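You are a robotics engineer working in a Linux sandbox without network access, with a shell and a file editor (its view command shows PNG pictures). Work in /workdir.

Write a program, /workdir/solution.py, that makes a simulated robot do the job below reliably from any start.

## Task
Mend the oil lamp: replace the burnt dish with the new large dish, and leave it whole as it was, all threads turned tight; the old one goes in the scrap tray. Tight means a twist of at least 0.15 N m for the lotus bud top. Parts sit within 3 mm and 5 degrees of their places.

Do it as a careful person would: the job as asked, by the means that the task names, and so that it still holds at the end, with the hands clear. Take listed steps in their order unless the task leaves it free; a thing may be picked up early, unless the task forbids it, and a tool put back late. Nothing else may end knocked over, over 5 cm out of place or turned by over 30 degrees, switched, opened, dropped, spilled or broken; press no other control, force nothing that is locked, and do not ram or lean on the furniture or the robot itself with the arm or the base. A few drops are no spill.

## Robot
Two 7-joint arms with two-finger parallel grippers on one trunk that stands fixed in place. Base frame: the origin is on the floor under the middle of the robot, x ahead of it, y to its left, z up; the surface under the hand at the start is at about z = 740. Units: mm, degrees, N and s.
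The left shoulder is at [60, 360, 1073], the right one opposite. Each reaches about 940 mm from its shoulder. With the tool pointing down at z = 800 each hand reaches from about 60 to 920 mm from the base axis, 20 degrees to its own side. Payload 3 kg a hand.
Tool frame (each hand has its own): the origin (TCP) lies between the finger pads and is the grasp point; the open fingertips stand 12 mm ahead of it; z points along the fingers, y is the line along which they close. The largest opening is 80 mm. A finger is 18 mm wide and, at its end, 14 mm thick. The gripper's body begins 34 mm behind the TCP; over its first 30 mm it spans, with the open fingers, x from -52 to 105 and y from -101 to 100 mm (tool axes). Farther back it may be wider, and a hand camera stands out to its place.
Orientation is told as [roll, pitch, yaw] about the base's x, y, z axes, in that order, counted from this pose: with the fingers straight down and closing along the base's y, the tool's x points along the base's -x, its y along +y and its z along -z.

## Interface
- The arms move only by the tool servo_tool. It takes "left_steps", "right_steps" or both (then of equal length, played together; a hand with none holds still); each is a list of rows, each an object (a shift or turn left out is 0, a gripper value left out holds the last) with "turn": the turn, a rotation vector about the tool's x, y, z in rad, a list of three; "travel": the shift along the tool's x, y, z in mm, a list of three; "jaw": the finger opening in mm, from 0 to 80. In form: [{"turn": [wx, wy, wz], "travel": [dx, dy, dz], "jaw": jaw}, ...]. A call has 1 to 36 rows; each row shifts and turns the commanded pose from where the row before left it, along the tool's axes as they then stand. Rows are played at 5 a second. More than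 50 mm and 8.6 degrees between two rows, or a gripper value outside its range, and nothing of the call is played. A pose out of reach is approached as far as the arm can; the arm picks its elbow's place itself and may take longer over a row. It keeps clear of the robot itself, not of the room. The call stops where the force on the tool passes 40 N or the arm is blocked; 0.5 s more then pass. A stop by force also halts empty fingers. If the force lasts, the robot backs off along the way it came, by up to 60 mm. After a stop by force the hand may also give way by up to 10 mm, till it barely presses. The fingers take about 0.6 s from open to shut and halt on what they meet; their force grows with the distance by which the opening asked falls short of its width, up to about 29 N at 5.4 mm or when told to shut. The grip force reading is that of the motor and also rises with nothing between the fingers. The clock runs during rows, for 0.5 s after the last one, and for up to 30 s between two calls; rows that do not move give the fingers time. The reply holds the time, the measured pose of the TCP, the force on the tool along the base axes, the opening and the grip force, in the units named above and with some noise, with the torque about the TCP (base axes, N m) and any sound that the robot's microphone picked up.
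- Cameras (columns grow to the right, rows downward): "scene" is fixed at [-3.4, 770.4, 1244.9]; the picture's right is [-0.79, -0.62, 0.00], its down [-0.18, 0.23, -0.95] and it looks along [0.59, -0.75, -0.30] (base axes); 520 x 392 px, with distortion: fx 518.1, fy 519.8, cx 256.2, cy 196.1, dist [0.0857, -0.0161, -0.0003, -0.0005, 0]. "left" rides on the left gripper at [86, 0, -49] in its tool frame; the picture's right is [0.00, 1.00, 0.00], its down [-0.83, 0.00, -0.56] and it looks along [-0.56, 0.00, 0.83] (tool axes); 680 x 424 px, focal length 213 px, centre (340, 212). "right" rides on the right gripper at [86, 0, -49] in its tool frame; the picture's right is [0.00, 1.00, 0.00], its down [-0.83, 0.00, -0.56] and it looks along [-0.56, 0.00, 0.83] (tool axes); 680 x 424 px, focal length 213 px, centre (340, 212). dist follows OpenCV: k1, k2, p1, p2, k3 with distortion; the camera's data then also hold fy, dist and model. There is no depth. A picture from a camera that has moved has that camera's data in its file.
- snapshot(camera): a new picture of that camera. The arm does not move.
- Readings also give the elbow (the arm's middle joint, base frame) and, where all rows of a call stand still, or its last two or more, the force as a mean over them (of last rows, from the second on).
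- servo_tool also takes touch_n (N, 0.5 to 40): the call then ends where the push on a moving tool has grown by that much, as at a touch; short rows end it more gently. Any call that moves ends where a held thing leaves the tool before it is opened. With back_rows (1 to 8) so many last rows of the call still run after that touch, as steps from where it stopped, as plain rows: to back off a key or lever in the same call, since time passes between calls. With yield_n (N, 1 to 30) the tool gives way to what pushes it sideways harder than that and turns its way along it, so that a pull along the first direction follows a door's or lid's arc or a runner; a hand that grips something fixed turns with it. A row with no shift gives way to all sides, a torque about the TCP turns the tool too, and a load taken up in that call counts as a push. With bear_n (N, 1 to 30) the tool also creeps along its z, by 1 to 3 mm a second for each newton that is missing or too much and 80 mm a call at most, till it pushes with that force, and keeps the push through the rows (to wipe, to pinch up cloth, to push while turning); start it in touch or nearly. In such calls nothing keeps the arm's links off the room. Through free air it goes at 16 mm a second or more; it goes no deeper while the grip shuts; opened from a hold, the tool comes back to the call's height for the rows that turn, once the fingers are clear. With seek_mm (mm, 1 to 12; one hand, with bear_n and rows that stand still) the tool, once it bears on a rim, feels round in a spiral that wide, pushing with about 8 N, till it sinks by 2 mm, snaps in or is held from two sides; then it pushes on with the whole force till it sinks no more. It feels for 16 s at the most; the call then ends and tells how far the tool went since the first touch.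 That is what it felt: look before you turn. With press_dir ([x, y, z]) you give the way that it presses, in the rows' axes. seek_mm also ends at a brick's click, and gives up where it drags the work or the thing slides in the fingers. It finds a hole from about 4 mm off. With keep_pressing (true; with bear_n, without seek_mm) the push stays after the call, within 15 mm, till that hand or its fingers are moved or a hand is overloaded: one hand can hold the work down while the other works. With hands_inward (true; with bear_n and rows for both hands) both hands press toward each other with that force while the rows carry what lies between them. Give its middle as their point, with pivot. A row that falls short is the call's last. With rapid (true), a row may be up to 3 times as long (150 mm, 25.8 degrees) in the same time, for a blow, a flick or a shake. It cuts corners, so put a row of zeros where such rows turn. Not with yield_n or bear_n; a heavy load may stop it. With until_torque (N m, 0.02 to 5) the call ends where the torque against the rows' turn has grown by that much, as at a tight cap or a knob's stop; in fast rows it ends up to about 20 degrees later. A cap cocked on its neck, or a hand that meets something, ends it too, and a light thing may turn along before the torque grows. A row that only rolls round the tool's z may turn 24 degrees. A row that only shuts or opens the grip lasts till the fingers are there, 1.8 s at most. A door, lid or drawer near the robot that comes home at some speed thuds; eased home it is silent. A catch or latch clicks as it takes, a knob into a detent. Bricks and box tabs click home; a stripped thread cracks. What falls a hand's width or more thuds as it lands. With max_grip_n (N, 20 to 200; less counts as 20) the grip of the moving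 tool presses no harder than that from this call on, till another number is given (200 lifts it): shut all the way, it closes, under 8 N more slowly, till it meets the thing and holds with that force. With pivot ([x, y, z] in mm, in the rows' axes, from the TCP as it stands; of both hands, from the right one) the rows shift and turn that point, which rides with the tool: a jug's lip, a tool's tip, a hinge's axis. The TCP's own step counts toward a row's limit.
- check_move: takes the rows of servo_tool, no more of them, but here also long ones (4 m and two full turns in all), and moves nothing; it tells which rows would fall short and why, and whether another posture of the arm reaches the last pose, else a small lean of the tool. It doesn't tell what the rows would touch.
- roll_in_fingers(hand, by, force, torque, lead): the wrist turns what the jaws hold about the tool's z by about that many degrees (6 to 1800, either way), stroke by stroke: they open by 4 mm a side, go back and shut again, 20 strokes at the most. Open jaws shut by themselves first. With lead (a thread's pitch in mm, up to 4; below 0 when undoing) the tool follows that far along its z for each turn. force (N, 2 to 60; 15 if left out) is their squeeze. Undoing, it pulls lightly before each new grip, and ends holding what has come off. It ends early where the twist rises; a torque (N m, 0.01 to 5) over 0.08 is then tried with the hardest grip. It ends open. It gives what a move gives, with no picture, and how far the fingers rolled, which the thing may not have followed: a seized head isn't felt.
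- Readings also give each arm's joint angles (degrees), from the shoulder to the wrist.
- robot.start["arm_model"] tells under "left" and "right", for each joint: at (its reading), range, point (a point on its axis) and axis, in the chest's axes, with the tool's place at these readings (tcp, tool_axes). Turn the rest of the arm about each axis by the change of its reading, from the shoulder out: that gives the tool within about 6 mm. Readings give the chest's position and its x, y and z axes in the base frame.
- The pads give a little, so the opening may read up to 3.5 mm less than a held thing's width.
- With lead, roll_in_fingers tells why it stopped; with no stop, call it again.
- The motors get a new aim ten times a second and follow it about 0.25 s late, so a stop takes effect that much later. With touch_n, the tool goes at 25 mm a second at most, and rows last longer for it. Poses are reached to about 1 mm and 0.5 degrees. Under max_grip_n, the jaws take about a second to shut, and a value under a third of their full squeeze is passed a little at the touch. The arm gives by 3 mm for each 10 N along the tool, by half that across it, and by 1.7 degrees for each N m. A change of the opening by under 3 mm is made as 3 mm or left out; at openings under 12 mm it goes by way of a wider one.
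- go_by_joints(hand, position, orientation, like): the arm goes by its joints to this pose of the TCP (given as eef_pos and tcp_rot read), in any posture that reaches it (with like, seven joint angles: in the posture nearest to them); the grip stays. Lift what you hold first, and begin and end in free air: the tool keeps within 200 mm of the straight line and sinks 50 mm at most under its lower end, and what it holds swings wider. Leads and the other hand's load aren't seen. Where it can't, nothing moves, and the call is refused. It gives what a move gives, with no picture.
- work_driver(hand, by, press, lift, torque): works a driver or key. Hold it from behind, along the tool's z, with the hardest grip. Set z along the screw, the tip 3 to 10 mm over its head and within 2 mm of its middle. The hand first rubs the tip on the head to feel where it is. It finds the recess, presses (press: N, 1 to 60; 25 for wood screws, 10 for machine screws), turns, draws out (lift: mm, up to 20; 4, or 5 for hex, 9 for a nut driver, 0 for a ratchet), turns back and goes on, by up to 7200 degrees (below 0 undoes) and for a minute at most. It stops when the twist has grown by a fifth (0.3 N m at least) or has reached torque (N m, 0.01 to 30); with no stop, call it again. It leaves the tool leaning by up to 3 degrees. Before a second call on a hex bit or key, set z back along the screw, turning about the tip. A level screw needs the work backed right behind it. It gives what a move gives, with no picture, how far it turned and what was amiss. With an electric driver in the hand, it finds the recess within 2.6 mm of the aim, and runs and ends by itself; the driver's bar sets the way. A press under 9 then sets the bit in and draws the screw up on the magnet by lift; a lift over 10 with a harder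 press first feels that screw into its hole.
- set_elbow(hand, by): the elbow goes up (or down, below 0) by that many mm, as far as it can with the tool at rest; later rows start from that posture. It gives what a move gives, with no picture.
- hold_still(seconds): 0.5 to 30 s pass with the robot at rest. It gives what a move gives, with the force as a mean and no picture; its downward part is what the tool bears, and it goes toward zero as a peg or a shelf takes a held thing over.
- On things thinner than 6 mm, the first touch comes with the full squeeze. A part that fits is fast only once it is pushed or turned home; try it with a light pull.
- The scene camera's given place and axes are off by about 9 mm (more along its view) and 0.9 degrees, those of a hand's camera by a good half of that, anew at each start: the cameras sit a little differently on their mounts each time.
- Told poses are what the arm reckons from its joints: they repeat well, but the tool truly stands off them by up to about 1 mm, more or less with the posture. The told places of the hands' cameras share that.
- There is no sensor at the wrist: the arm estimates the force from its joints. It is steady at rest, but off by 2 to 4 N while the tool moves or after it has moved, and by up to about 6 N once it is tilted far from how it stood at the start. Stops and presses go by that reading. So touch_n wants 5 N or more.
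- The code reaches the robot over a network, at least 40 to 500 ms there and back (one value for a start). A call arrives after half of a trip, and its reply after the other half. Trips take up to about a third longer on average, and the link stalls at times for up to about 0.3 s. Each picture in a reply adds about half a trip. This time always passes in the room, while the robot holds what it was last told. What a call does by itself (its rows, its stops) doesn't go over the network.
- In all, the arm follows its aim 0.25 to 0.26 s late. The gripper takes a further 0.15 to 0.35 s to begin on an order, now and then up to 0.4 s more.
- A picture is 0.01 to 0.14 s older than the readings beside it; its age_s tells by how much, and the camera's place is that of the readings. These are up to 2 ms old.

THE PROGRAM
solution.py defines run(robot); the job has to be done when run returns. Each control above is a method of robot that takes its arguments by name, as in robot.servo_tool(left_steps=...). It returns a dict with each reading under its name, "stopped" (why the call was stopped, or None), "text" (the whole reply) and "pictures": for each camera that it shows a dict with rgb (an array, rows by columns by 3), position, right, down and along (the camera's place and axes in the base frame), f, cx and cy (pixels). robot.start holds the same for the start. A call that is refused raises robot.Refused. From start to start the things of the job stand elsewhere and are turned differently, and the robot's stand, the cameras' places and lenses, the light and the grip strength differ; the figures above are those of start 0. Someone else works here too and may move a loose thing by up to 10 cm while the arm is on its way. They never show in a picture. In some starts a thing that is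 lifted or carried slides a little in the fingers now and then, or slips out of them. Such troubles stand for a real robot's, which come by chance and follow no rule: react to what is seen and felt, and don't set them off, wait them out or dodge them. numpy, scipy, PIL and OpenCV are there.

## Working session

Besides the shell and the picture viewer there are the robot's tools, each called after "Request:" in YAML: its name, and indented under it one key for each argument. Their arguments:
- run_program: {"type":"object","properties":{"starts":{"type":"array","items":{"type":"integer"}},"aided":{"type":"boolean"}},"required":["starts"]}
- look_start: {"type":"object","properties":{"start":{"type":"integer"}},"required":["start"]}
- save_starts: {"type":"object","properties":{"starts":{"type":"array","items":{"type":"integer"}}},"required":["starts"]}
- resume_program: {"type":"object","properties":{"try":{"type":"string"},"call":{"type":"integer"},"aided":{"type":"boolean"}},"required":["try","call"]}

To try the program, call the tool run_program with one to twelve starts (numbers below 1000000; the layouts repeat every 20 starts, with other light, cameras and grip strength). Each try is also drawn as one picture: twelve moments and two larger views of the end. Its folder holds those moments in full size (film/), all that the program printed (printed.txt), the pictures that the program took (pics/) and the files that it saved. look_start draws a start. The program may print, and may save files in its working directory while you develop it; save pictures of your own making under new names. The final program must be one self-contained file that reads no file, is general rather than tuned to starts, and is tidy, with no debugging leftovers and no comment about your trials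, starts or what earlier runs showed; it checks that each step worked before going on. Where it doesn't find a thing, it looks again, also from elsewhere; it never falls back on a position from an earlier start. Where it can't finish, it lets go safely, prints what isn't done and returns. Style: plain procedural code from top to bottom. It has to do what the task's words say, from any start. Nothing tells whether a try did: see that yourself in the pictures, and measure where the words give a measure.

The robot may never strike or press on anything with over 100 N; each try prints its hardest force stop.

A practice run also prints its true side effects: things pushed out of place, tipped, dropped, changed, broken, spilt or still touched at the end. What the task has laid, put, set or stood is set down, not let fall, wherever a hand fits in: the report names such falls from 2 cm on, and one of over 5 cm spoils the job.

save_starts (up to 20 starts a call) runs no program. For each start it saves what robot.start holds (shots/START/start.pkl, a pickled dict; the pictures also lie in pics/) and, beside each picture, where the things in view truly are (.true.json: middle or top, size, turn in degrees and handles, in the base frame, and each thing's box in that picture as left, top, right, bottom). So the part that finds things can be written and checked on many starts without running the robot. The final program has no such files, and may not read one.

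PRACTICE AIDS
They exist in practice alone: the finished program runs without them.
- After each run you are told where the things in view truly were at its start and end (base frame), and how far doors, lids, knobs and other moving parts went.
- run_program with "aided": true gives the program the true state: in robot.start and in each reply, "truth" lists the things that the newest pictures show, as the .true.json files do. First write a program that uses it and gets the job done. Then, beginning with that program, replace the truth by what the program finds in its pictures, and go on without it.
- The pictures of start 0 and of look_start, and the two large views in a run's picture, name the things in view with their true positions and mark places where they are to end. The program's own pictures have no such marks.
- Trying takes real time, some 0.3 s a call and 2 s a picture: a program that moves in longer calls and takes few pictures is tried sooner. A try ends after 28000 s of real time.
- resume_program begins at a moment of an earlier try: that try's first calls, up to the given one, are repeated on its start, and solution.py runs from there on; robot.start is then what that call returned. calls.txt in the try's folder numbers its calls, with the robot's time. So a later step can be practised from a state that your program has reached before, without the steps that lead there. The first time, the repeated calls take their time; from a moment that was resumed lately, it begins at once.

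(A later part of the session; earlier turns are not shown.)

```bash
cd /workdir && wc -l src/*.py && cat src/c_job.py
```

```text
  438 src/a_vision.py
  228 src/b_arm.py
  603 src/c_job.py
   95 src/z_dev.py
 1364 total


# ---------------------------------------------------------------- finding things

def past_held(view):
    if not ARM["held"]:
        return view
    return masked(view, [pixels for _, _, pixels in outlines(view, ARM["held"], *held_pose(view["tool"]))], 5)


def views_round(place):
    """Gathers views, first from three sides of the place and then from all along the table."""
    views = []
    sides = [place[:2] + offset for offset in ((0, 190), (-130, 20), (130, 20))]
    for spot in sides + [(600, -60), (430, -60), (430, 200), (680, 200), (560, 440)]:
        angle, reach = outward(spot), np.clip(apart(np.array(spot), SHOULDER), 360, 720)
        travel((at(SHOULDER, 1040) + reach * spin(angle)[:, 0], tilted(angle + 275, 30)))
        views.append(past_held(look()))
        yield views


def look_around(name):
    """Looks for a thing that is not where it was."""
    for views in views_round(THINGS[name][0] if name in THINGS else at((520, 0), TABLE)):
        if locate(name, views):
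            return
    raise Stuck(f"the {name} is nowhere to be seen")


def has_stayed(name, view, slack):
    """Looks the thing up again; tells whether it is within slack mm of where it was, and tipped as it was."""
    before = THINGS[name]
    if name in STRAYS:
        STRAYS[name].append(view)
        pose, score = best_rest(name, STRAYS[name], [at(middle_of(name, before), floor_of(name))])
        THINGS[name] = pose if score > SURE else before
    elif not locate(name, [view]):
        look_around(name)
        return False
    turned = abs(before[1][:, 2] @ THINGS[name][1][:, 2]) < 0.9
    return np.linalg.norm(middle_of(name, THINGS[name]) - middle_of(name, before)) < slack and not turned


def survey():
    """Parks the right hand, calibrates the camera, maps the table and finds the things of the job."""
    start, pictures = measured("right"), [ARM["now"]["pictures"]["left"]]
    (place, axes), (camera, camera_axes) = measured(), told_camera(pictures[0])
    EYE["mount"] = axes.T @ (camera - place), axes.T @ camera_axes
    poses = [(start[0] + t * ((330, -500, 1180) - start[0]), start[1]) for t in np.linspace(0, 1, 17)[1:]]
    ARM["now"] = ARM["robot"].servo_tool(right_steps=rows_through(start, poses))
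    for y, azimuth, lean in ((330, 180, 0), (300, 225, 20), (300, 270, 40), (-40, 270, 40), (100, 300, 40)):
        travel((np.array([520.0, y, 1130]), tilted(azimuth, lean)), jaw=None if gap() > 75 else 80)
        pictures.append(ARM["robot"].snapshot(camera="left")["pictures"]["left"])
    calibrate(pictures)
    views = [make_view(picture, 80) for picture in pictures]
    map_table(views)
    ON_ROD.update({name: lift for name, lift in SEATS.items() if name != "large dish"})
    for name in ("lamp", "tray", "large dish"):
        if not locate(name, views):
            look_around(name)


def refine_camera():
    """Rolls the hand round the top: the lamp seems to circle by what is left of the camera's error.

    It also notes how the lobes of the dishes stand, so that they are put back that way.
    """
    places, frames = [], []
    for side in (252, 132, 12):
        roll_to(side)
        if not has_stayed("lamp", look(), 5):
            raise Mishap("the lamp has moved")
        places.append(THINGS["lamp"][0])
        frames.append(measured()[1])
    middle = np.mean(places, axis=0)
    error = np.mean([axes.T @ (place - middle) for place, axes in zip(places, frames)], axis=0)
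    EYE.update(shift=EYE["shift"] - EYE["mount"][1].T @ error, refined=True)
    MAP["lobes"] = THINGS["lamp"][1]
    THINGS["lamp"] = middle, MAP["lobes"]


def bowl_spots():
    dishes = [dish for dish in DISHES if dish in ON_ROD or dish in THINGS]
    return [pose_of(dish)[0] + PLATE * UP + radius * spin(angle)[:, 0]
            for dish in dishes for radius in range(26, int(RADIUS[dish]) - 15, 14) for angle in range(0, 360, 30)]


def misses_at(name, place):
    return sum(part == name and np.linalg.norm(spot - place) < 20 for part, spot in ARM["missed"])


def find_fallen(name):
    """Looks for a lost part on the rod, on the table and in the dishes. One on the rod is taken again, to be sure."""
    under, lift = list(ON_ROD.items())[-1]
    seat = THINGS["lamp"][0] + seat_of(name) * UP, THINGS["lamp"][1]
    may_sit = lift + HEIGHT[under] == SEATS[name] and apart(LOST[name], seat[0]) < 80
    for views in views_round(LOST[name]):
        if len(views) not in (3, 5, 8):
            continue
        guesses = [(seat, max(ranked_fits(name, views, [seat], [], (2,))[0][1], SEEN + 0.01))] if may_sit else []
        guesses.append(best_rest(name, views, likely_spots(name, views)))
        if name in RESTS and max(map(score_of, guesses)) < SURE:
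            guesses.append(best_rest(name, views, bowl_spots()))
        pose, score = max(((pose, score - 0.12 * misses_at(name, middle_of(name, pose))) for pose, score in guesses if pose),
                          key=score_of, default=(None, 0))
        if score > SURE:
            break
    if score < SEEN:
        raise Stuck(f"the {name} is nowhere to be seen")
    del LOST[name]
    if pose is seat:
        ON_ROD[name] = seat_of(name)
        take(name)
    else:
        THINGS[name], STRAYS[name] = pose, views


# ---------------------------------------------------------------- taking and laying down

def held_pose(tool):
    offset, turn = ARM["hold"]
    return tool[0] + tool[1] @ offset, tool[1] @ turn


def note_hold(tool, pose):
    ARM["hold"] = tool[1].T @ (pose[0] - tool[0]), tool[1].T @ pose[1]


def laying(name, turn):
    """How to lay down a part with these axes in the tool's frame: the hand's lean, and how far that is from standing."""
    leans = np.arange(-26, 49)
    upward = np.sin(np.radians(leans)) * turn[0, 2] - np.cos(np.radians(leans)) * turn[2, 2]
    tilts = np.degrees(np.arccos(np.clip(np.abs(upward) if name in ("bead", "spool") else upward, -1, 1)))
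    costs = np.min([np.abs(tilts - rest) + 0.27 * rest for rest in RESTS.get(name, [0])], axis=0)
    return leans[costs.argmin()], costs.min()


def tool_for(place, yaw):
    """The tool pose that lays the held part down at this place and yaw."""
    name, (offset, turn) = ARM["held"], ARM["hold"]
    axes = tilted(yaw, laying(name, turn)[0]) if ARM["askew"] else spin(yaw) @ turn.T
    return over(TABLE, place - lowest_point(name, axes @ turn) * UP - axes @ offset, axes)


def over(floor, place, axes):
    """The tool pose, raised if its fingertips would meet the floor."""
    return at(place, max(place[2], floor + 2.5 + 12 * abs(axes[2, 2]) + 9 * abs(axes[2, 0]))), axes


def stands(name):
    return tilt_of(pose_of(name)[1]) < 20


def grip_place(name):
    place, axes = pose_of(name)
    return place + (GRIPS[name][0] if stands(name) else HEIGHT[name] / 2) * axes[:, 2]


def floor_of(name):
    place, axes = pose_of(name)
    return place[2] + lowest_point(name, axes)


def grip_pose(name, axes):
    return over(floor_of(name), grip_place(name), axes)


def grip_options(name):
    """The ways to take a part, with their cost. A fallen part is best taken so that the hand can stand it up."""
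    place, axes = pose_of(name)
    usual = GRIPS[name][2]
    if stands(name):
        turns = [(15 * (lean != usual), tilted(outward(place) + side, lean))
                 for lean in ([usual] if name in ON_ROD else LEANS) for side in range(30, 325, 7)]
    else:
        heading = math.degrees(math.atan2(axes[1, 2], axes[0, 2]))
        turns = [tilted(heading + side, lean) for side in range(0, 360, 10) for lean in LEANS]
        turns = [(laying(name, turn.T @ axes)[1], abs(turn[:, 1] @ axes[:, 2]), turn) for turn in turns]
        turns = [(0.7 * cost + 10 * skew, turn) for cost, skew, turn in turns]
    return [(cost, grip_pose(name, turn)) for cost, turn in turns]


def reach_for(name):
    """Brings the open fingers round the part, looking again on the way in case it was moved."""
    thing = "lamp" if name in ON_ROD else name
    for _ in range(5):
        grip = choose(grip_options(name), thing)
        if grip is None:
            STRAYS.setdefault(name, [])
            raise Mishap(f"the hand has no room to take the {name}")
        axes = grip[1]
        hover = raised(grip, travel_height() if apart(grip[0], THINGS["lamp"][0]) < 110 else grip[0][2] + 65)
        travel(hover, jaw=GRIPS[name][1] + 14 + 14 * abs(axes[:, 1] @ pose_of(name)[1][:, 2]))
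        if not has_stayed(thing, look(), 6):
            continue
        grip = grip_pose(name, axes)
        move([raised(grip, hover[0][2] - 10), raised(grip, grip[0][2] + 35)], 13)
        if feel(grip[0][2], 12):
            ARM["missed"].append((name, grip[0]))
            raise Mishap(f"the fingers meet something on their way to the {name}")
        if has_stayed(thing, look(), 4):
            if np.linalg.norm(grip_pose(name, axes)[0] - measured()[0]) > 1.2:
                move([grip_pose(name, axes)])
            return
    raise Mishap(f"the {name} does not stay where it is seen")


def close_on(name, **options):
    opening = gap()
    servo([{"jaw": 0}], **options)
    if holds() and (name not in ON_ROD or abs(gap() - GRIPS[name][1]) < 4):
        return
    ARM["missed"].append((name, ARM["aim"][0]))
    if not holds():
        lose(name, pose_of(name)[0])
    servo([{"jaw": opening}])
    raise Mishap(f"the fingers missed the {name}")


def forget(name):
    for places in (ON_ROD, THINGS, STRAYS):
        places.pop(name, None)


def lose(name, place):
    forget(name)
    LOST[name], ARM["held"] = place, None


def take(name):
    """Grips the part and lifts it off the rod, or holds it where it lies."""
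    reach_for(name)
    on_rod = name in ON_ROD
    if name == "top" and on_rod:
        pose = unscrew()
    else:
        close_on(name)
        pose = pose_of(name)
    tool = measured()
    across = tool[1][:, 1]
    note_hold(tool, (pose[0] - across * (across @ (middle_of(name, pose) - tool[0])), pose[1]))
    in_bowl = not on_rod and floor_of(name) > TABLE + TRAY_FLOOR + 1
    ARM.update(held=name, askew=in_bowl or not stands(name) or abs(gap() - GRIPS[name][1]) > 4)
    forget(name)
    if on_rod:
        move([raised(ARM["aim"], TRAVEL_HEIGHT + 5)], 20)


def check_hold(view):
    """Makes sure that the part is still held, and follows it if it has slid. Tells whether it has."""
    name, tool = ARM["held"], view["tool"]
    if not holds():
        raise Mishap(f"the {name} slipped out")
    if ARM["askew"]:
        return False
    before = held_pose(tool)
    x, y, z = tool[1].T
    spins = [np.r_[0, 0, 0, before[1][:, 2]]] if SHAPES[name][2] else []
    swing = 2 * np.r_[np.cross(np.radians(y), before[0] - tool[0]), y]
    slides = [np.r_[way, 0, 0, 0] for way in ([x, z] if spins else [z if lean_of(tool[1]) < 20 else 0.5 * x + 0.87 * z])]
    found = fit([view], name, before, np.array(slides + spins))
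    swung = fit([view], name, before, np.array(slides + spins + [swing]))
    pose, score = swung if swung[1] > found[1] + 0.12 and name != "bead" else found
    slid = score > SURE and (np.linalg.norm(pose[0] - before[0]) > (4.5 if spins else 3) or tilt_of(before[1].T @ pose[1]) > 6)
    if score > SURE:
        note_hold(tool, pose if slid else (before[0], before[1] @ spin(yaw_of(before[1].T @ pose[1]))))
    ARM["askew"] = slid and laying(name, ARM["hold"][1])[1] > 3
    return slid


def open_after_slip():
    """Opens the fingers. If they have shut on the rod and may have lifted the lamp, it is set down first."""
    if gap() > 3:
        feel(ARM["aim"][0][2] - 30)
    servo([{"jaw": 40}])


def let_go():
    move([raised(ARM["aim"], ARM["aim"][0][2] + 1)], loaded=True)
    servo([{"jaw": gap() + 12}])
    ARM["held"] = None


def free_spots(name):
    """Places on bare wood for the part, with their cost: near the lamp, but out of the way of later steps."""
    spots = GRID[::5, ::5].reshape(-1, 2)
    radius = RADIUS[name]
    spots = spots[(cells(MAP["room"], spots) > radius + 15) & (cells(MAP["inside"], spots) > radius + 45)]
    cost = apart(spots, THINGS["lamp"][0]) / 80
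    for other, (place, _) in THINGS.items():
        space = apart(spots, place) - radius - RADIUS[other] * (1.4 if other == "tray" else 1)
        wanted = 130 if other == "large dish" else 70 if other in ("lamp", "tray") else 60
        cost += np.clip(wanted - space, 0, None) / 15 + 99 * (space < 45)
    return [(cost[i], at(spots[i], TABLE)) for i in np.argsort(cost)[:120] if cost[i] < 50]


def is_bare(view, place, radius):
    """Looks whether the wood is still bare round this place, and strikes it off the map if not."""
    near = apart(GRID, place) < radius + 12
    other = from_above([dict(view, other=view["colours"].max(axis=2, keepdims=True).repeat(2, axis=2))], "other", TABLE)
    if (other[near][:, 0] > 0.5).mean() < 0.12:
        return True
    MAP["room"][apart(GRID, place) < 50] = 0
    return False


def raising_cost(tool, heights):
    """How hard it will be to take the held part again so as to stand it up, once it is laid on its side here."""
    tip = held_pose(tool)[1][:, 2]
    heading = math.degrees(math.atan2(tip[1], tip[0]))
    grips = [(tool[0], tilted(heading + side, lean)) for side, lean in ((0, LEANS[0]), (180, LEANS[-1]))]
    return min(strain(grip) + 2 * crowding(grip, heights) for grip in grips)


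def goal_options(name, goal):
    if goal == "rod":
        yaws = yaw_of(MAP["lobes"]) + np.arange(0, 360, 72 if SHAPES[name][2] else 8)
        return [(0, tool_for(THINGS["lamp"][0] + seat_of(name) * UP, yaw)) for yaw in yaws]
    if goal == "tray":
        return [(0, tool_for(THINGS["tray"][0] + TRAY_FLOOR * UP, yaw)) for yaw in range(0, 360, 8)]
    height, _, lean = GRIPS[name]
    spots = [(cost + strain((spot + height * UP, tilted(outward(spot) + 270, lean))) / 2, spot) for cost, spot in free_spots(name)]
    options = [(cost, tool_for(spot, yaw)) for cost, spot in spots for yaw in range(0, 360, 20)]
    if name in RESTS and laying(name, ARM["hold"][1])[1] > 20:
        heights = obstacle_heights(None)
        options = [(cost + raising_cost(tool, heights), tool) for cost, tool in options]
    return options


def carry_to(name, goal):
    """Carries the part to a view of its goal. Returns the tool pose that puts it there."""
    thing = {"rod": "lamp", "tray": "tray"}.get(goal)
    for attempt in range(6):
        tool = choose(goal_options(name, goal), "lamp" if goal == "rod" else None, peek=goal != "table")
        if tool is None:
            break
        place, axes = held_pose(tool)
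        place[2] += lowest_point(name, axes)
        travel(standoff(tool) if thing else raised(tool, tool[0][2] + 60))
        view, known = look(), THINGS.get(thing)
        slid = check_hold(view)
        if not (has_stayed(thing, past_held(view), 3 if goal == "rod" else 6) if thing else is_bare(past_held(view), place, RADIUS[name])):
            continue
        if thing:
            THINGS[thing] = known
        if ARM["askew"] and not slid:
            return tool_for(place, yaw_of(tool[1]) + 180)
        if not slid or attempt > 1 and not ARM["askew"]:
            return tool_for(place, yaw_of(axes))
    ARM["askew"] = True
    raise Mishap(f"the hand finds no way to bring the {name} to the {goal}")


def set_down(name, goal):
    """Lowers the part to the table or the tray till it stands, lets go, and looks that it does."""
    tool = carry_to(name, goal)
    place, axes = held_pose(tool)
    move([raised(tool, ARM["aim"][0][2]), raised(tool, tool[0][2] + 40)])
    if not feel(TABLE) or not holds():
        raise Mishap(f"nothing bears the {name}")
    if measured()[0][2] > tool[0][2] + 14:
        MAP["room"][apart(GRID, place) < 60] = 0
        raise Mishap(f"something lies under the {name}")
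    let_go()
    if ARM["askew"]:
        return lose(name, place)
    THINGS[name] = at(place, TABLE + TRAY_FLOOR * (goal == "tray")), spin(yaw_of(axes))
    move([raised(ARM["aim"], tool[0][2] + 65)], 25)
    has_stayed(name, look(), 5)


def lies_in_tray(name):
    return name in THINGS and in_tray(middle_of(name, THINGS[name]), RADIUS[name] - 16)


def held_for_rod(name):
    offset, turn = ARM["hold"]
    lean, height = lean_of(turn.T), -offset @ turn[:, 2]
    upright = name == "bead" or abs(lean - GRIPS[name][2]) < 7
    return upright and -3 < height - GRIPS[name][0] < 9 and not ARM["askew"]


def slide_onto_rod(name, tool):
    """Lowers the part over the rod, feeling for the hole wherever it catches, till it sits."""
    seat = tool[0][2]
    mouth = seat - seat_of(name) + ROD_END
    move([raised(tool, TRAVEL_HEIGHT), raised(tool, mouth + 9)], 30)
    force = 6
    for width in (2, 3, 4, 5, 0):
        if not feel(seat - 8, force) or not holds() or apart(measured()[0], tool[0]) > 6:
            break
        if measured()[0][2] < seat + (2.5 if name == "top" else 8):
            return
        if measured()[0][2] < mouth - 8:
            force += 3
        elif width:
            servo([{}] * 3, bear_n=4, seek_mm=width, press_dir=(ARM["aim"][1].T @ -UP).tolist())
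            ARM["aim"] = measured()
    ARM["askew"] = True
    raise Mishap(f"the {name} does not go down the rod")


def sits_right(name):
    """Looks whether a dish on the rod is turned as the old ones were."""
    tool = ARM["aim"]
    move([raised(tool, TRAVEL_HEIGHT), standoff(tool)], 30)
    lift = ON_ROD.pop(name)
    pose, score = fit([look()], name, (THINGS["lamp"][0] + lift * UP, MAP["lobes"]), SLIDE_AND_SPIN)
    ON_ROD[name] = lift
    return score < SEEN or abs(yaw_of(MAP["lobes"].T @ pose[1])) < 3.5


def put_on_rod(name):
    """Puts the held part on the rod; one that is not held right for that is laid down to be taken anew."""
    tool = carry_to(name, "rod") if held_for_rod(name) else None
    if not held_for_rod(name):
        return set_down(name, "table")
    slide_onto_rod(name, tool)
    if name == "top":
        start_thread()
    else:
        let_go()
        ON_ROD[name] = seat_of(name)
    if SHAPES[name][2] and not sits_right(name):
        take(name)


# ---------------------------------------------------------------- the thread

def centre_on_top(side):
    """Opens the hand, rolls it to this bearing and centres it on the top.

    The hand keeps its aim unless the lamp has clearly moved: following the camera's error would walk the lamp away.
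    """
    roll_to(side, GRIPS["top"][1] + 10 if gap() < GRIPS["top"][1] + 6 else None, grip_place("top"))
    known = THINGS["lamp"][0]
    if not has_stayed("lamp", look(), 6):
        raise Mishap("the lamp has moved")
    if apart(THINGS["lamp"][0], known) < 2:
        THINGS["lamp"] = known, THINGS["lamp"][1]
    else:
        move([(grip_place("top"), ARM["aim"][1])], loaded=True)


def turn_top(side, press=0.0, **options):
    """Turns the gripped top to this bearing. Pressing down by so many mm keeps the foot from turning along."""
    ON_ROD["top"] -= roll_to(side, None, ARM["aim"][0] - press * UP, **options) / 360 * PITCH


def unscrew():
    """Turns the top off stroke by stroke, till a light pull lifts it. Returns its pose."""
    if not EYE.get("refined"):
        refine_camera()
    for _ in range(18):
        centre_on_top(12)
        close_on("top")
        if ON_ROD["top"] <= SEATS["top"]:
            turn_top(72, 3)
            turn_top(275, -2)
        elif ON_ROD["top"] != seat_of("top"):
            turn_top(275)
        if ON_ROD["top"] == seat_of("top") or ON_ROD["top"] > seat_of("top") + 0.4 * PITCH:
            ON_ROD["top"], height = seat_of("top") - 0.1 * PITCH, ARM["aim"][0][2]
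            base = at(measured()[0], TABLE + seat_of("top"))
            if not feel(height + 8, 6) and holds():
                return base + 8 * UP, np.eye(3)
            if holds():
                move([raised(ARM["aim"], height)], loaded=True)
    raise Stuck("the top does not come off its thread")


def start_thread():
    ARM["held"] = None
    ON_ROD["top"] = seat_of("top")
    turn_top(12, 2)


def twist_let_go():
    """The twist that the top bears, read as the change of torque when the fingers open."""
    held = ARM["robot"].hold_still(seconds=0.5)["left_wrist_torque"][2]
    servo([{"jaw": GRIPS["top"][1] + 10}])
    return held - ARM["robot"].hold_still(seconds=0.5)["left_wrist_torque"][2]


def screw_tight():
    """Runs the top down its thread, then turns it on in short steps as far as it goes.

    It goes no farther when the fingers slip or the foot turns along; both take more than the twist asked for.
    """
    if np.linalg.norm(grip_place("top") - measured()[0]) > 8:
        reach_for("top")
    twists, foot = [], None
    for _ in range(45):
        to_go = (ON_ROD["top"] - SEATS["top"]) / PITCH * 360 + TIGHT / TWIST_PER_DEGREE
        step = min(to_go, 263) if not twists else 7 if len(twists) < 5 else 5 if max(twists[-2:]) > TIGHT / 2 else 20
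        centre_on_top(275 if bearing(ARM["aim"]) - step < 11 else bearing(ARM["aim"]))
        dragged = len(twists) > 2 and yaw_of(THINGS["lamp"][1].T @ foot) > 2
        wanted = TIGHT * (1.1 if sum(twist > TIGHT / 2 for twist in twists) < 10 else 0.9)
        if dragged or len(twists) > 4 and sum(twist > wanted for twist in twists) > 1:
            print(f"The top is tight; it bore a twist of {max(twists):.2f} N m")
            ARM["tight"] = True
            return
        foot = foot if twists else THINGS["lamp"][1]
        close_on("top", max_grip_n=32 if len(twists) < 5 else 200)
        turn_top(bearing(ARM["aim"]) - step, 2.5)
        if twists or to_go < 264:
            twists.append(twist_let_go())
    raise Stuck("the top does not get tight")


# ---------------------------------------------------------------- the job

def next_step():
    """The part that has to move next and where to, or None when all are in their places.

    A stray part comes first; the lamp is taken apart as far as the hand needs room for it.
    """
    stack, strays = list(ON_ROD), [name for name in STRAYS if name in THINGS]
    in_order = stack == WHOLE[:len(stack)]
    wanted = WHOLE[len(stack)] if in_order and stack != WHOLE else None
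    if ARM["held"]:
        name = ARM["held"]
    elif strays or not in_order:
        name = next((name for name in strays if choose(grip_options(name), name)), stack[-1])
    else:
        name = wanted if lies_in_tray("burnt dish") else "burnt dish"
    if name == "stem":
        raise Stuck(f"the hand has no room to take the {strays[0]}")
    return name and (name, "tray" if name == "burnt dish" else "rod" if name == wanted and not strays else "table")


def last_look():
    """Looks that the lamp stands whole and that the burnt dish still lies in the tray."""
    for name in ("lamp", "tray"):
        place = THINGS[name][0]
        travel((at(place - 110 * spin(outward(place) + 275)[:, 0], 1010), tilted(outward(place) + 275, 30)))
        view = look()
        has_stayed(name, view, 5)
    has_stayed("burnt dish", view, 5)
    return lies_in_tray("burnt dish")


def mend():
    """Does step after step; after a mishap the next step follows from where the parts then are."""
    mishaps = 0
    for _ in range(7 * PATIENCE):
        try:
            for name in list(LOST):
                find_fallen(name)
            unwind()
            step = next_step()
            if step and not ARM["held"]:
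                take(step[0])
            elif step and step[1] == "rod":
                put_on_rod(step[0])
            elif step:
                set_down(*step)
            elif not ARM["tight"]:
                screw_tight()
            elif last_look():
                return
        except Mishap as mishap:
            print(f"Mishap: {mishap}")
            if ARM["held"] and not holds():
                lose(ARM["held"], held_pose(measured())[0])
                open_after_slip()
            else:
                ARM["failed"].append(ARM["chosen"])
            mishaps += 1
            if mishaps > PATIENCE:
                break
    raise Stuck("too much has gone wrong")


def withdraw():
    """Lays down what is still held and takes the hand clear."""
    try:
        if ARM["held"] and holds():
            set_down(ARM["held"], "table")
    except (Mishap, Stuck, ARM["robot"].Refused) as trouble:
        print(f"Letting go where the hand is: {trouble}")
        if ARM["held"]:
            feel(TABLE)
    try:
        move([raised(ARM["aim"], 1080)], 30, jaw=45)
    except (Mishap, ARM["robot"].Refused) as trouble:
        print(f"The hand is not clear: {trouble}")


def run(robot):
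    for state in (ARM, EYE, MAP, THINGS, ON_ROD, LOST, STRAYS):
        state.clear()
    ARM.update(robot=robot, now=robot.start, held=None, tight=False, missed=[], failed=[])
    ARM["aim"] = ARM["chosen"] = measured()
    try:
        survey()
        mend()
    except Exception as trouble:
        undone = [f"the {name} is not on the lamp" for name in WHOLE[3:] if name not in ON_ROD]
        undone += ["the top is not tight"] * (not ARM["tight"])
        undone += ["the burnt dish is not in the tray"] * (not lies_in_tray("burnt dish"))
        print(f"Stopped, as {trouble}. Not done: {', '.join(undone) or 'the last look'}.")
    withdraw()
```

```bash
cd /workdir && cat src/b_arm.py
```

```text
# ---------------------------------------------------------------- moving the hand

def tilted(azimuth, lean):
    """Tool axes with the fingers leaning toward the azimuth and the camera on top."""
    return spin(azimuth) @ Rot.from_euler("y", -lean, degrees=True).as_matrix() @ np.diag([1.0, -1.0, -1.0])


def lean_of(axes, up=UP):
    """The hand's lean against this axis; below 0 the camera is on the low side."""
    return math.degrees(math.atan2(axes[:, 0] @ up, -axes[:, 2] @ up))


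def outward(place):
    return math.degrees(math.atan2(place[1] - SHOULDER[1], place[0] - SHOULDER[0]))


def bearing(pose):
    """The hand's azimuth counted from the line out of the shoulder; the wrist cannot wind past its ends."""
    return (yaw_of(pose[1]) + 180 - outward(pose[0]) + 10) % 360 - 10


def raised(pose, height):
    return at(pose[0], height), pose[1]


def measured(side="left"):
    turn = Rot.from_euler("xyz", ARM["now"][side + "_tcp_rot"], degrees=True).as_matrix()
    return np.array(ARM["now"][side + "_eef_pos"], float), turn @ np.diag([-1.0, 1.0, -1.0])


def gap():
    return ARM["now"]["left_finger_gap"]


def holds():
    """Whether the fingers press on something thicker than the rod."""
    return gap() > 12 and ARM["now"]["left_grasp_force"] > 8


def servo(rows, **options):
    ARM["now"] = ARM["robot"].servo_tool(left_steps=rows, **options)
    return ARM["now"]["stopped"]


def path(start, ends, pace, turn=8):
    """Poses along straight lines through the ends, at most pace mm and turn degrees apart."""
    poses = []
    for a, b in zip([start] + ends, ends):
        swing = bearing(b) + outward(b[0]) - bearing(a) - outward(a[0])
        rest = Rot.from_matrix(a[1].T @ spin(-swing) @ b[1]).as_rotvec()
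        count = math.ceil(max(np.linalg.norm(b[0] - a[0]) / pace, math.hypot(swing, math.degrees(np.linalg.norm(rest))) / turn) - 1e-3)
        poses += [(a[0] + t * (b[0] - a[0]), spin(t * swing) @ a[1] @ Rot.from_rotvec(t * rest).as_matrix())
                  for t in np.linspace(0, 1, count + 1)[1:]]
    return poses


def rows_through(start, poses):
    return [{"travel": (a[1].T @ (b[0] - a[0])).tolist(), "turn": Rot.from_matrix(a[1].T @ b[1]).as_rotvec().tolist()}
            for a, b in zip([start] + poses, poses)]


def move(ends, pace=45, jaw=None, loaded=False):
    """Sets the jaws, then goes through the poses. Rows count from the commanded pose, kept in ARM["aim"]."""
    rows = [] if jaw is None else [{"jaw": jaw}]
    rows += rows_through(ARM["aim"], path(ARM["aim"], ends, pace)) + [{}]
    for first in range(0, len(rows), 36):
        stopped = servo(rows[first:first + 36])
        if stopped:
            ARM["aim"] = measured()
            raise Mishap(stopped)
    (place, axes), (true_place, true_axes) = ends[-1], measured()
    if np.linalg.norm(true_place - place) > 6:
        ARM["aim"] = true_place, true_axes
        raise Mishap("the hand fell short")
    trust = 0 if loaded else 0.25
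    ARM["aim"] = place + trust * (true_place - place), axes @ Rot.from_rotvec(trust * Rot.from_matrix(axes.T @ true_axes).as_rotvec()).as_matrix()


def feel(height, force=5):
    """Goes straight up or down to this height. Tells whether a touch ended the move."""
    end, pace = raised(ARM["aim"], height), max(3.5, abs(height - ARM["aim"][0][2]) / 30)
    stopped = servo(rows_through(ARM["aim"], path(ARM["aim"], [end], pace)) or [{}], touch_n=force)
    ARM["aim"] = end if not stopped else raised(end, measured()[0][2]) if "row's line" in stopped else measured()
    return bool(stopped)


def roll_to(goal, jaw=None, place=None, **options):
    """Sets the jaws, steps to the place and rolls the upright hand to this bearing. Returns its clockwise turn."""
    before = bearing(ARM["aim"])
    count = math.ceil(abs(before - goal) / 23.5)
    start = ARM["aim"] if place is None else (place, tilted(yaw_of(ARM["aim"][1]) + 180, 0))
    rows = ([] if jaw is None else [{"jaw": jaw}]) + rows_through(ARM["aim"], path(ARM["aim"], [start], 13))
    rows += [{"turn": [0, 0, math.radians(before - goal) / count]} for _ in range(count)]
    ARM["aim"] = measured() if servo(rows + [{}], **options) else (start[0], spin(goal - before) @ start[1])
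    return before - bearing(ARM["aim"])


def travel_height():
    return TRAVEL_HEIGHT + (25 if "top" in ON_ROD else 0)


def route(start, end):
    """Up, across and down. The leaning hand comes upright on the way to get past the shoulder's side."""
    height = max(travel_height(), end[0][2])
    legs = [raised(start, max(height, start[0][2])), raised(end, height), end]
    if min(bearing(start), bearing(end)) < 200 and max(abs(lean_of(start[1])), abs(lean_of(end[1]))) > 10 and height < 1100:
        sides = [(at(pose[0], height + 60), tilted(outward(pose[0]) + np.clip(bearing(pose), 20, 270), 0)) for pose in (start, end)]
        legs[1:1] = sides if abs(bearing(start) - bearing(end)) > 20 else []
    return legs


def travel(end, jaw=None):
    move(route(ARM["aim"], end), jaw=jaw)


def unwind():
    """Takes the empty hand back to its first posture if the shoulder has wound far from it, where the arm finds a way."""
    if abs(ARM["now"]["left_joint angles"][2]) > 60 and not holds():
        move([raised(ARM["aim"], 1080)])
        start = ARM["robot"].start
        with contextlib.suppress(ARM["robot"].Refused):
            ARM["now"] = ARM["robot"].go_by_joints(hand="left", position=start["left_eef_pos"], orientation=start["left_tcp_rot"],
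                                                   like=start["left_joint angles"])
            ARM["aim"] = measured()


def look():
    return make_view(ARM["robot"].snapshot(camera="left")["pictures"]["left"], gap())


# ---------------------------------------------------------------- choosing poses

def hand_points():
    boxes = [(-9, 9, 34, -12, 12), (-12, 12, 52, -36, -22), (-18, 18, 101, -55, -36), (-31, 31, 101, -100, -55),
             (-52, -31, 42, -80, -44), (77, 111, 25, -84, -50), (32, 83, 12, -100, -74), (-50, 50, 50, -260, -100),
             (-70, 70, 70, -400, -260)]
    points = []
    for x0, x1, y, z0, z1 in boxes:
        sides = [np.linspace(low, high, math.ceil((high - low) / 14) + 1) for low, high in ((x0, x1), (-y, y), (z0, z1))]
        points += [p for p in itertools.product(*sides) if p[0] in (x0, x1) or abs(p[1]) == y or p[2] in (z0, z1)]
    return np.array([(x, y, z) for x, y, z in points if z < -12 or abs(y) > 18])


HAND = hand_points()


def obstacle_heights(ignore):
    """The heights of all but one thing: as they are, with a close margin and with a wide one."""
    heights = MAP["wall"].copy()
    for name, pose in THINGS.items():
        middle = middle_of(name, pose)
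        local = (GRID - middle[:2]) @ spin(yaw_of(pose[1]))[:2, :2]
        for part, lift in stack_of(name) if name != ignore else []:
            if part == "tray":
                layers = [(np.abs(np.abs(local).max(axis=2) - 82) < 3, HEIGHT[part])]
            elif tilt_of(pose[1]) > 20:
                layers = [(apart(GRID, middle) < max(RADIUS[part], HEIGHT[part] / 2), middle[2] - pose[0][2] + RADIUS[part] + 6)]
            else:
                layers = [(apart(GRID, middle) < max(r, 6), z) for z, r in SHAPES[part][1]]
                layers.append((apart(GRID, middle) < RADIUS[part], PLATE * (part in DISHES)))
            for inside, height in layers:
                heights[inside] = np.maximum(heights[inside], pose[0][2] + lift + height)
    return [cv2.dilate(heights, disc(margin)) for margin in (0, 6, 22)]


def forearm_room(pose):
    """How far the lower end of the forearm stays from the lamp's tip, with the elbow up."""
    along, tip = pose[1][:, 2], THINGS["lamp"][0] + (ROD_END + 29 * ("top" in ON_ROD)) * UP
    hub = pose[0] - 207 * along
    back = UP - max((apart(hub, SHOULDER) - 350) / 330, 0.15) * spin(outward(hub))[:, 0]
    back -= along * (along @ back)
    knuckles = hub + np.array([88 * back, 88 * back + 85 * np.cross(back, along)]) / np.linalg.norm(back)
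    return np.hypot(apart(knuckles, tip), np.maximum(knuckles[:, 2] - tip[2], 0)).min() - 55


def is_like(pose, other):
    return np.linalg.norm(pose[0] - other[0]) < 40 and np.trace(pose[1].T @ other[1]) > 2.75


def strain(pose):
    """How awkward a pose is for the arm; about 0 at ease."""
    side, lean = bearing(pose), min(lean_of(pose[1]), 2 * lean_of(pose[1]))
    reach = np.linalg.norm(pose[0][:2] - 180 * pose[1][:2, 2] - SHOULDER)
    backward = -pose[1][:, 2] @ spin(outward(pose[0]))[:, 0]
    room = forearm_room(pose)
    return (abs(side - 250 - 0.6 * lean) / 40 + max(side - 280 - lean, 30 - side, 0) / 2 + 100 * max(backward - 0.35, 0)
            + 20 * max(-backward - 0.3, 0) + max(reach - 735, 0) / 12 + max(400 - reach, 0) / 15
            + max(75 - room, 0) / 8 + 99 * (room < 15))


def standoff(pose):
    """Where the camera sees the goal past the part in the hand."""
    back = 235 * pose[1][:, 2]
    return at(pose[0] - back, travel_height()), pose[1]


def crowding(pose, heights, peek=False):
    """How near the hand comes to the things: from 0 with a wide margin to 3 with a close one, and 99 with none."""
    exact, close, wide = heights
    points = pose[0] + HAND @ pose[1].T
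    body = points[HAND[:, 2] < -12]
    body = np.vstack([body, body + standoff(pose)[0] - pose[0]]) if peek else body
    clear = (points[:, 2] > np.maximum(cells(exact, points), TABLE - 1)).all() and (body[:, 2] > cells(close, body)).all()
    return np.clip(np.max(cells(wide, points) - points[:, 2]) / 8, 0, 3) if clear else 99


def choose(options, ignore, peek=False):
    """The best of the (cost, pose) options that keeps the hand off the things and lies within reach."""
    heights = obstacle_heights(ignore)
    strains = [max(strain(pose), strain(standoff(pose)) if peek else 0) for _, pose in options]
    options = [(cost + effort, pose) for (cost, pose), effort in zip(options, strains) if effort < 18]
    options = [(cost, crowding(pose, heights, peek), pose) for cost, pose in sorted(options, key=lambda option: option[0])[:1500]]
    rated = [(cost + crowd + 4 * sum(is_like(pose, failed) for failed in ARM["failed"]), pose)
             for cost, crowd, pose in options if crowd < 99]
    for _ in range(12):
        if not rated:
            break
        pose = min(rated, key=lambda option: option[0])[1]
        legs = route(ARM["aim"], standoff(pose)) + [raised(pose, TRAVEL_HEIGHT), pose] if peek else route(ARM["aim"], pose)
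        reply = ARM["robot"].check_move(left_steps=rows_through(ARM["aim"], path(ARM["aim"], legs, 250, 45)) or [{}])
        if "row" not in str(reply.get("left hand would fall short")):
            ARM["chosen"] = pose
            return pose
        rated = [(cost + 2 * (np.trace(other[1].T @ pose[1]) > 2.8), other) for cost, other in rated
                 if np.linalg.norm(other[0] - pose[0]) > 40 or np.trace(other[1].T @ pose[1]) < 2.96]
    return None
```

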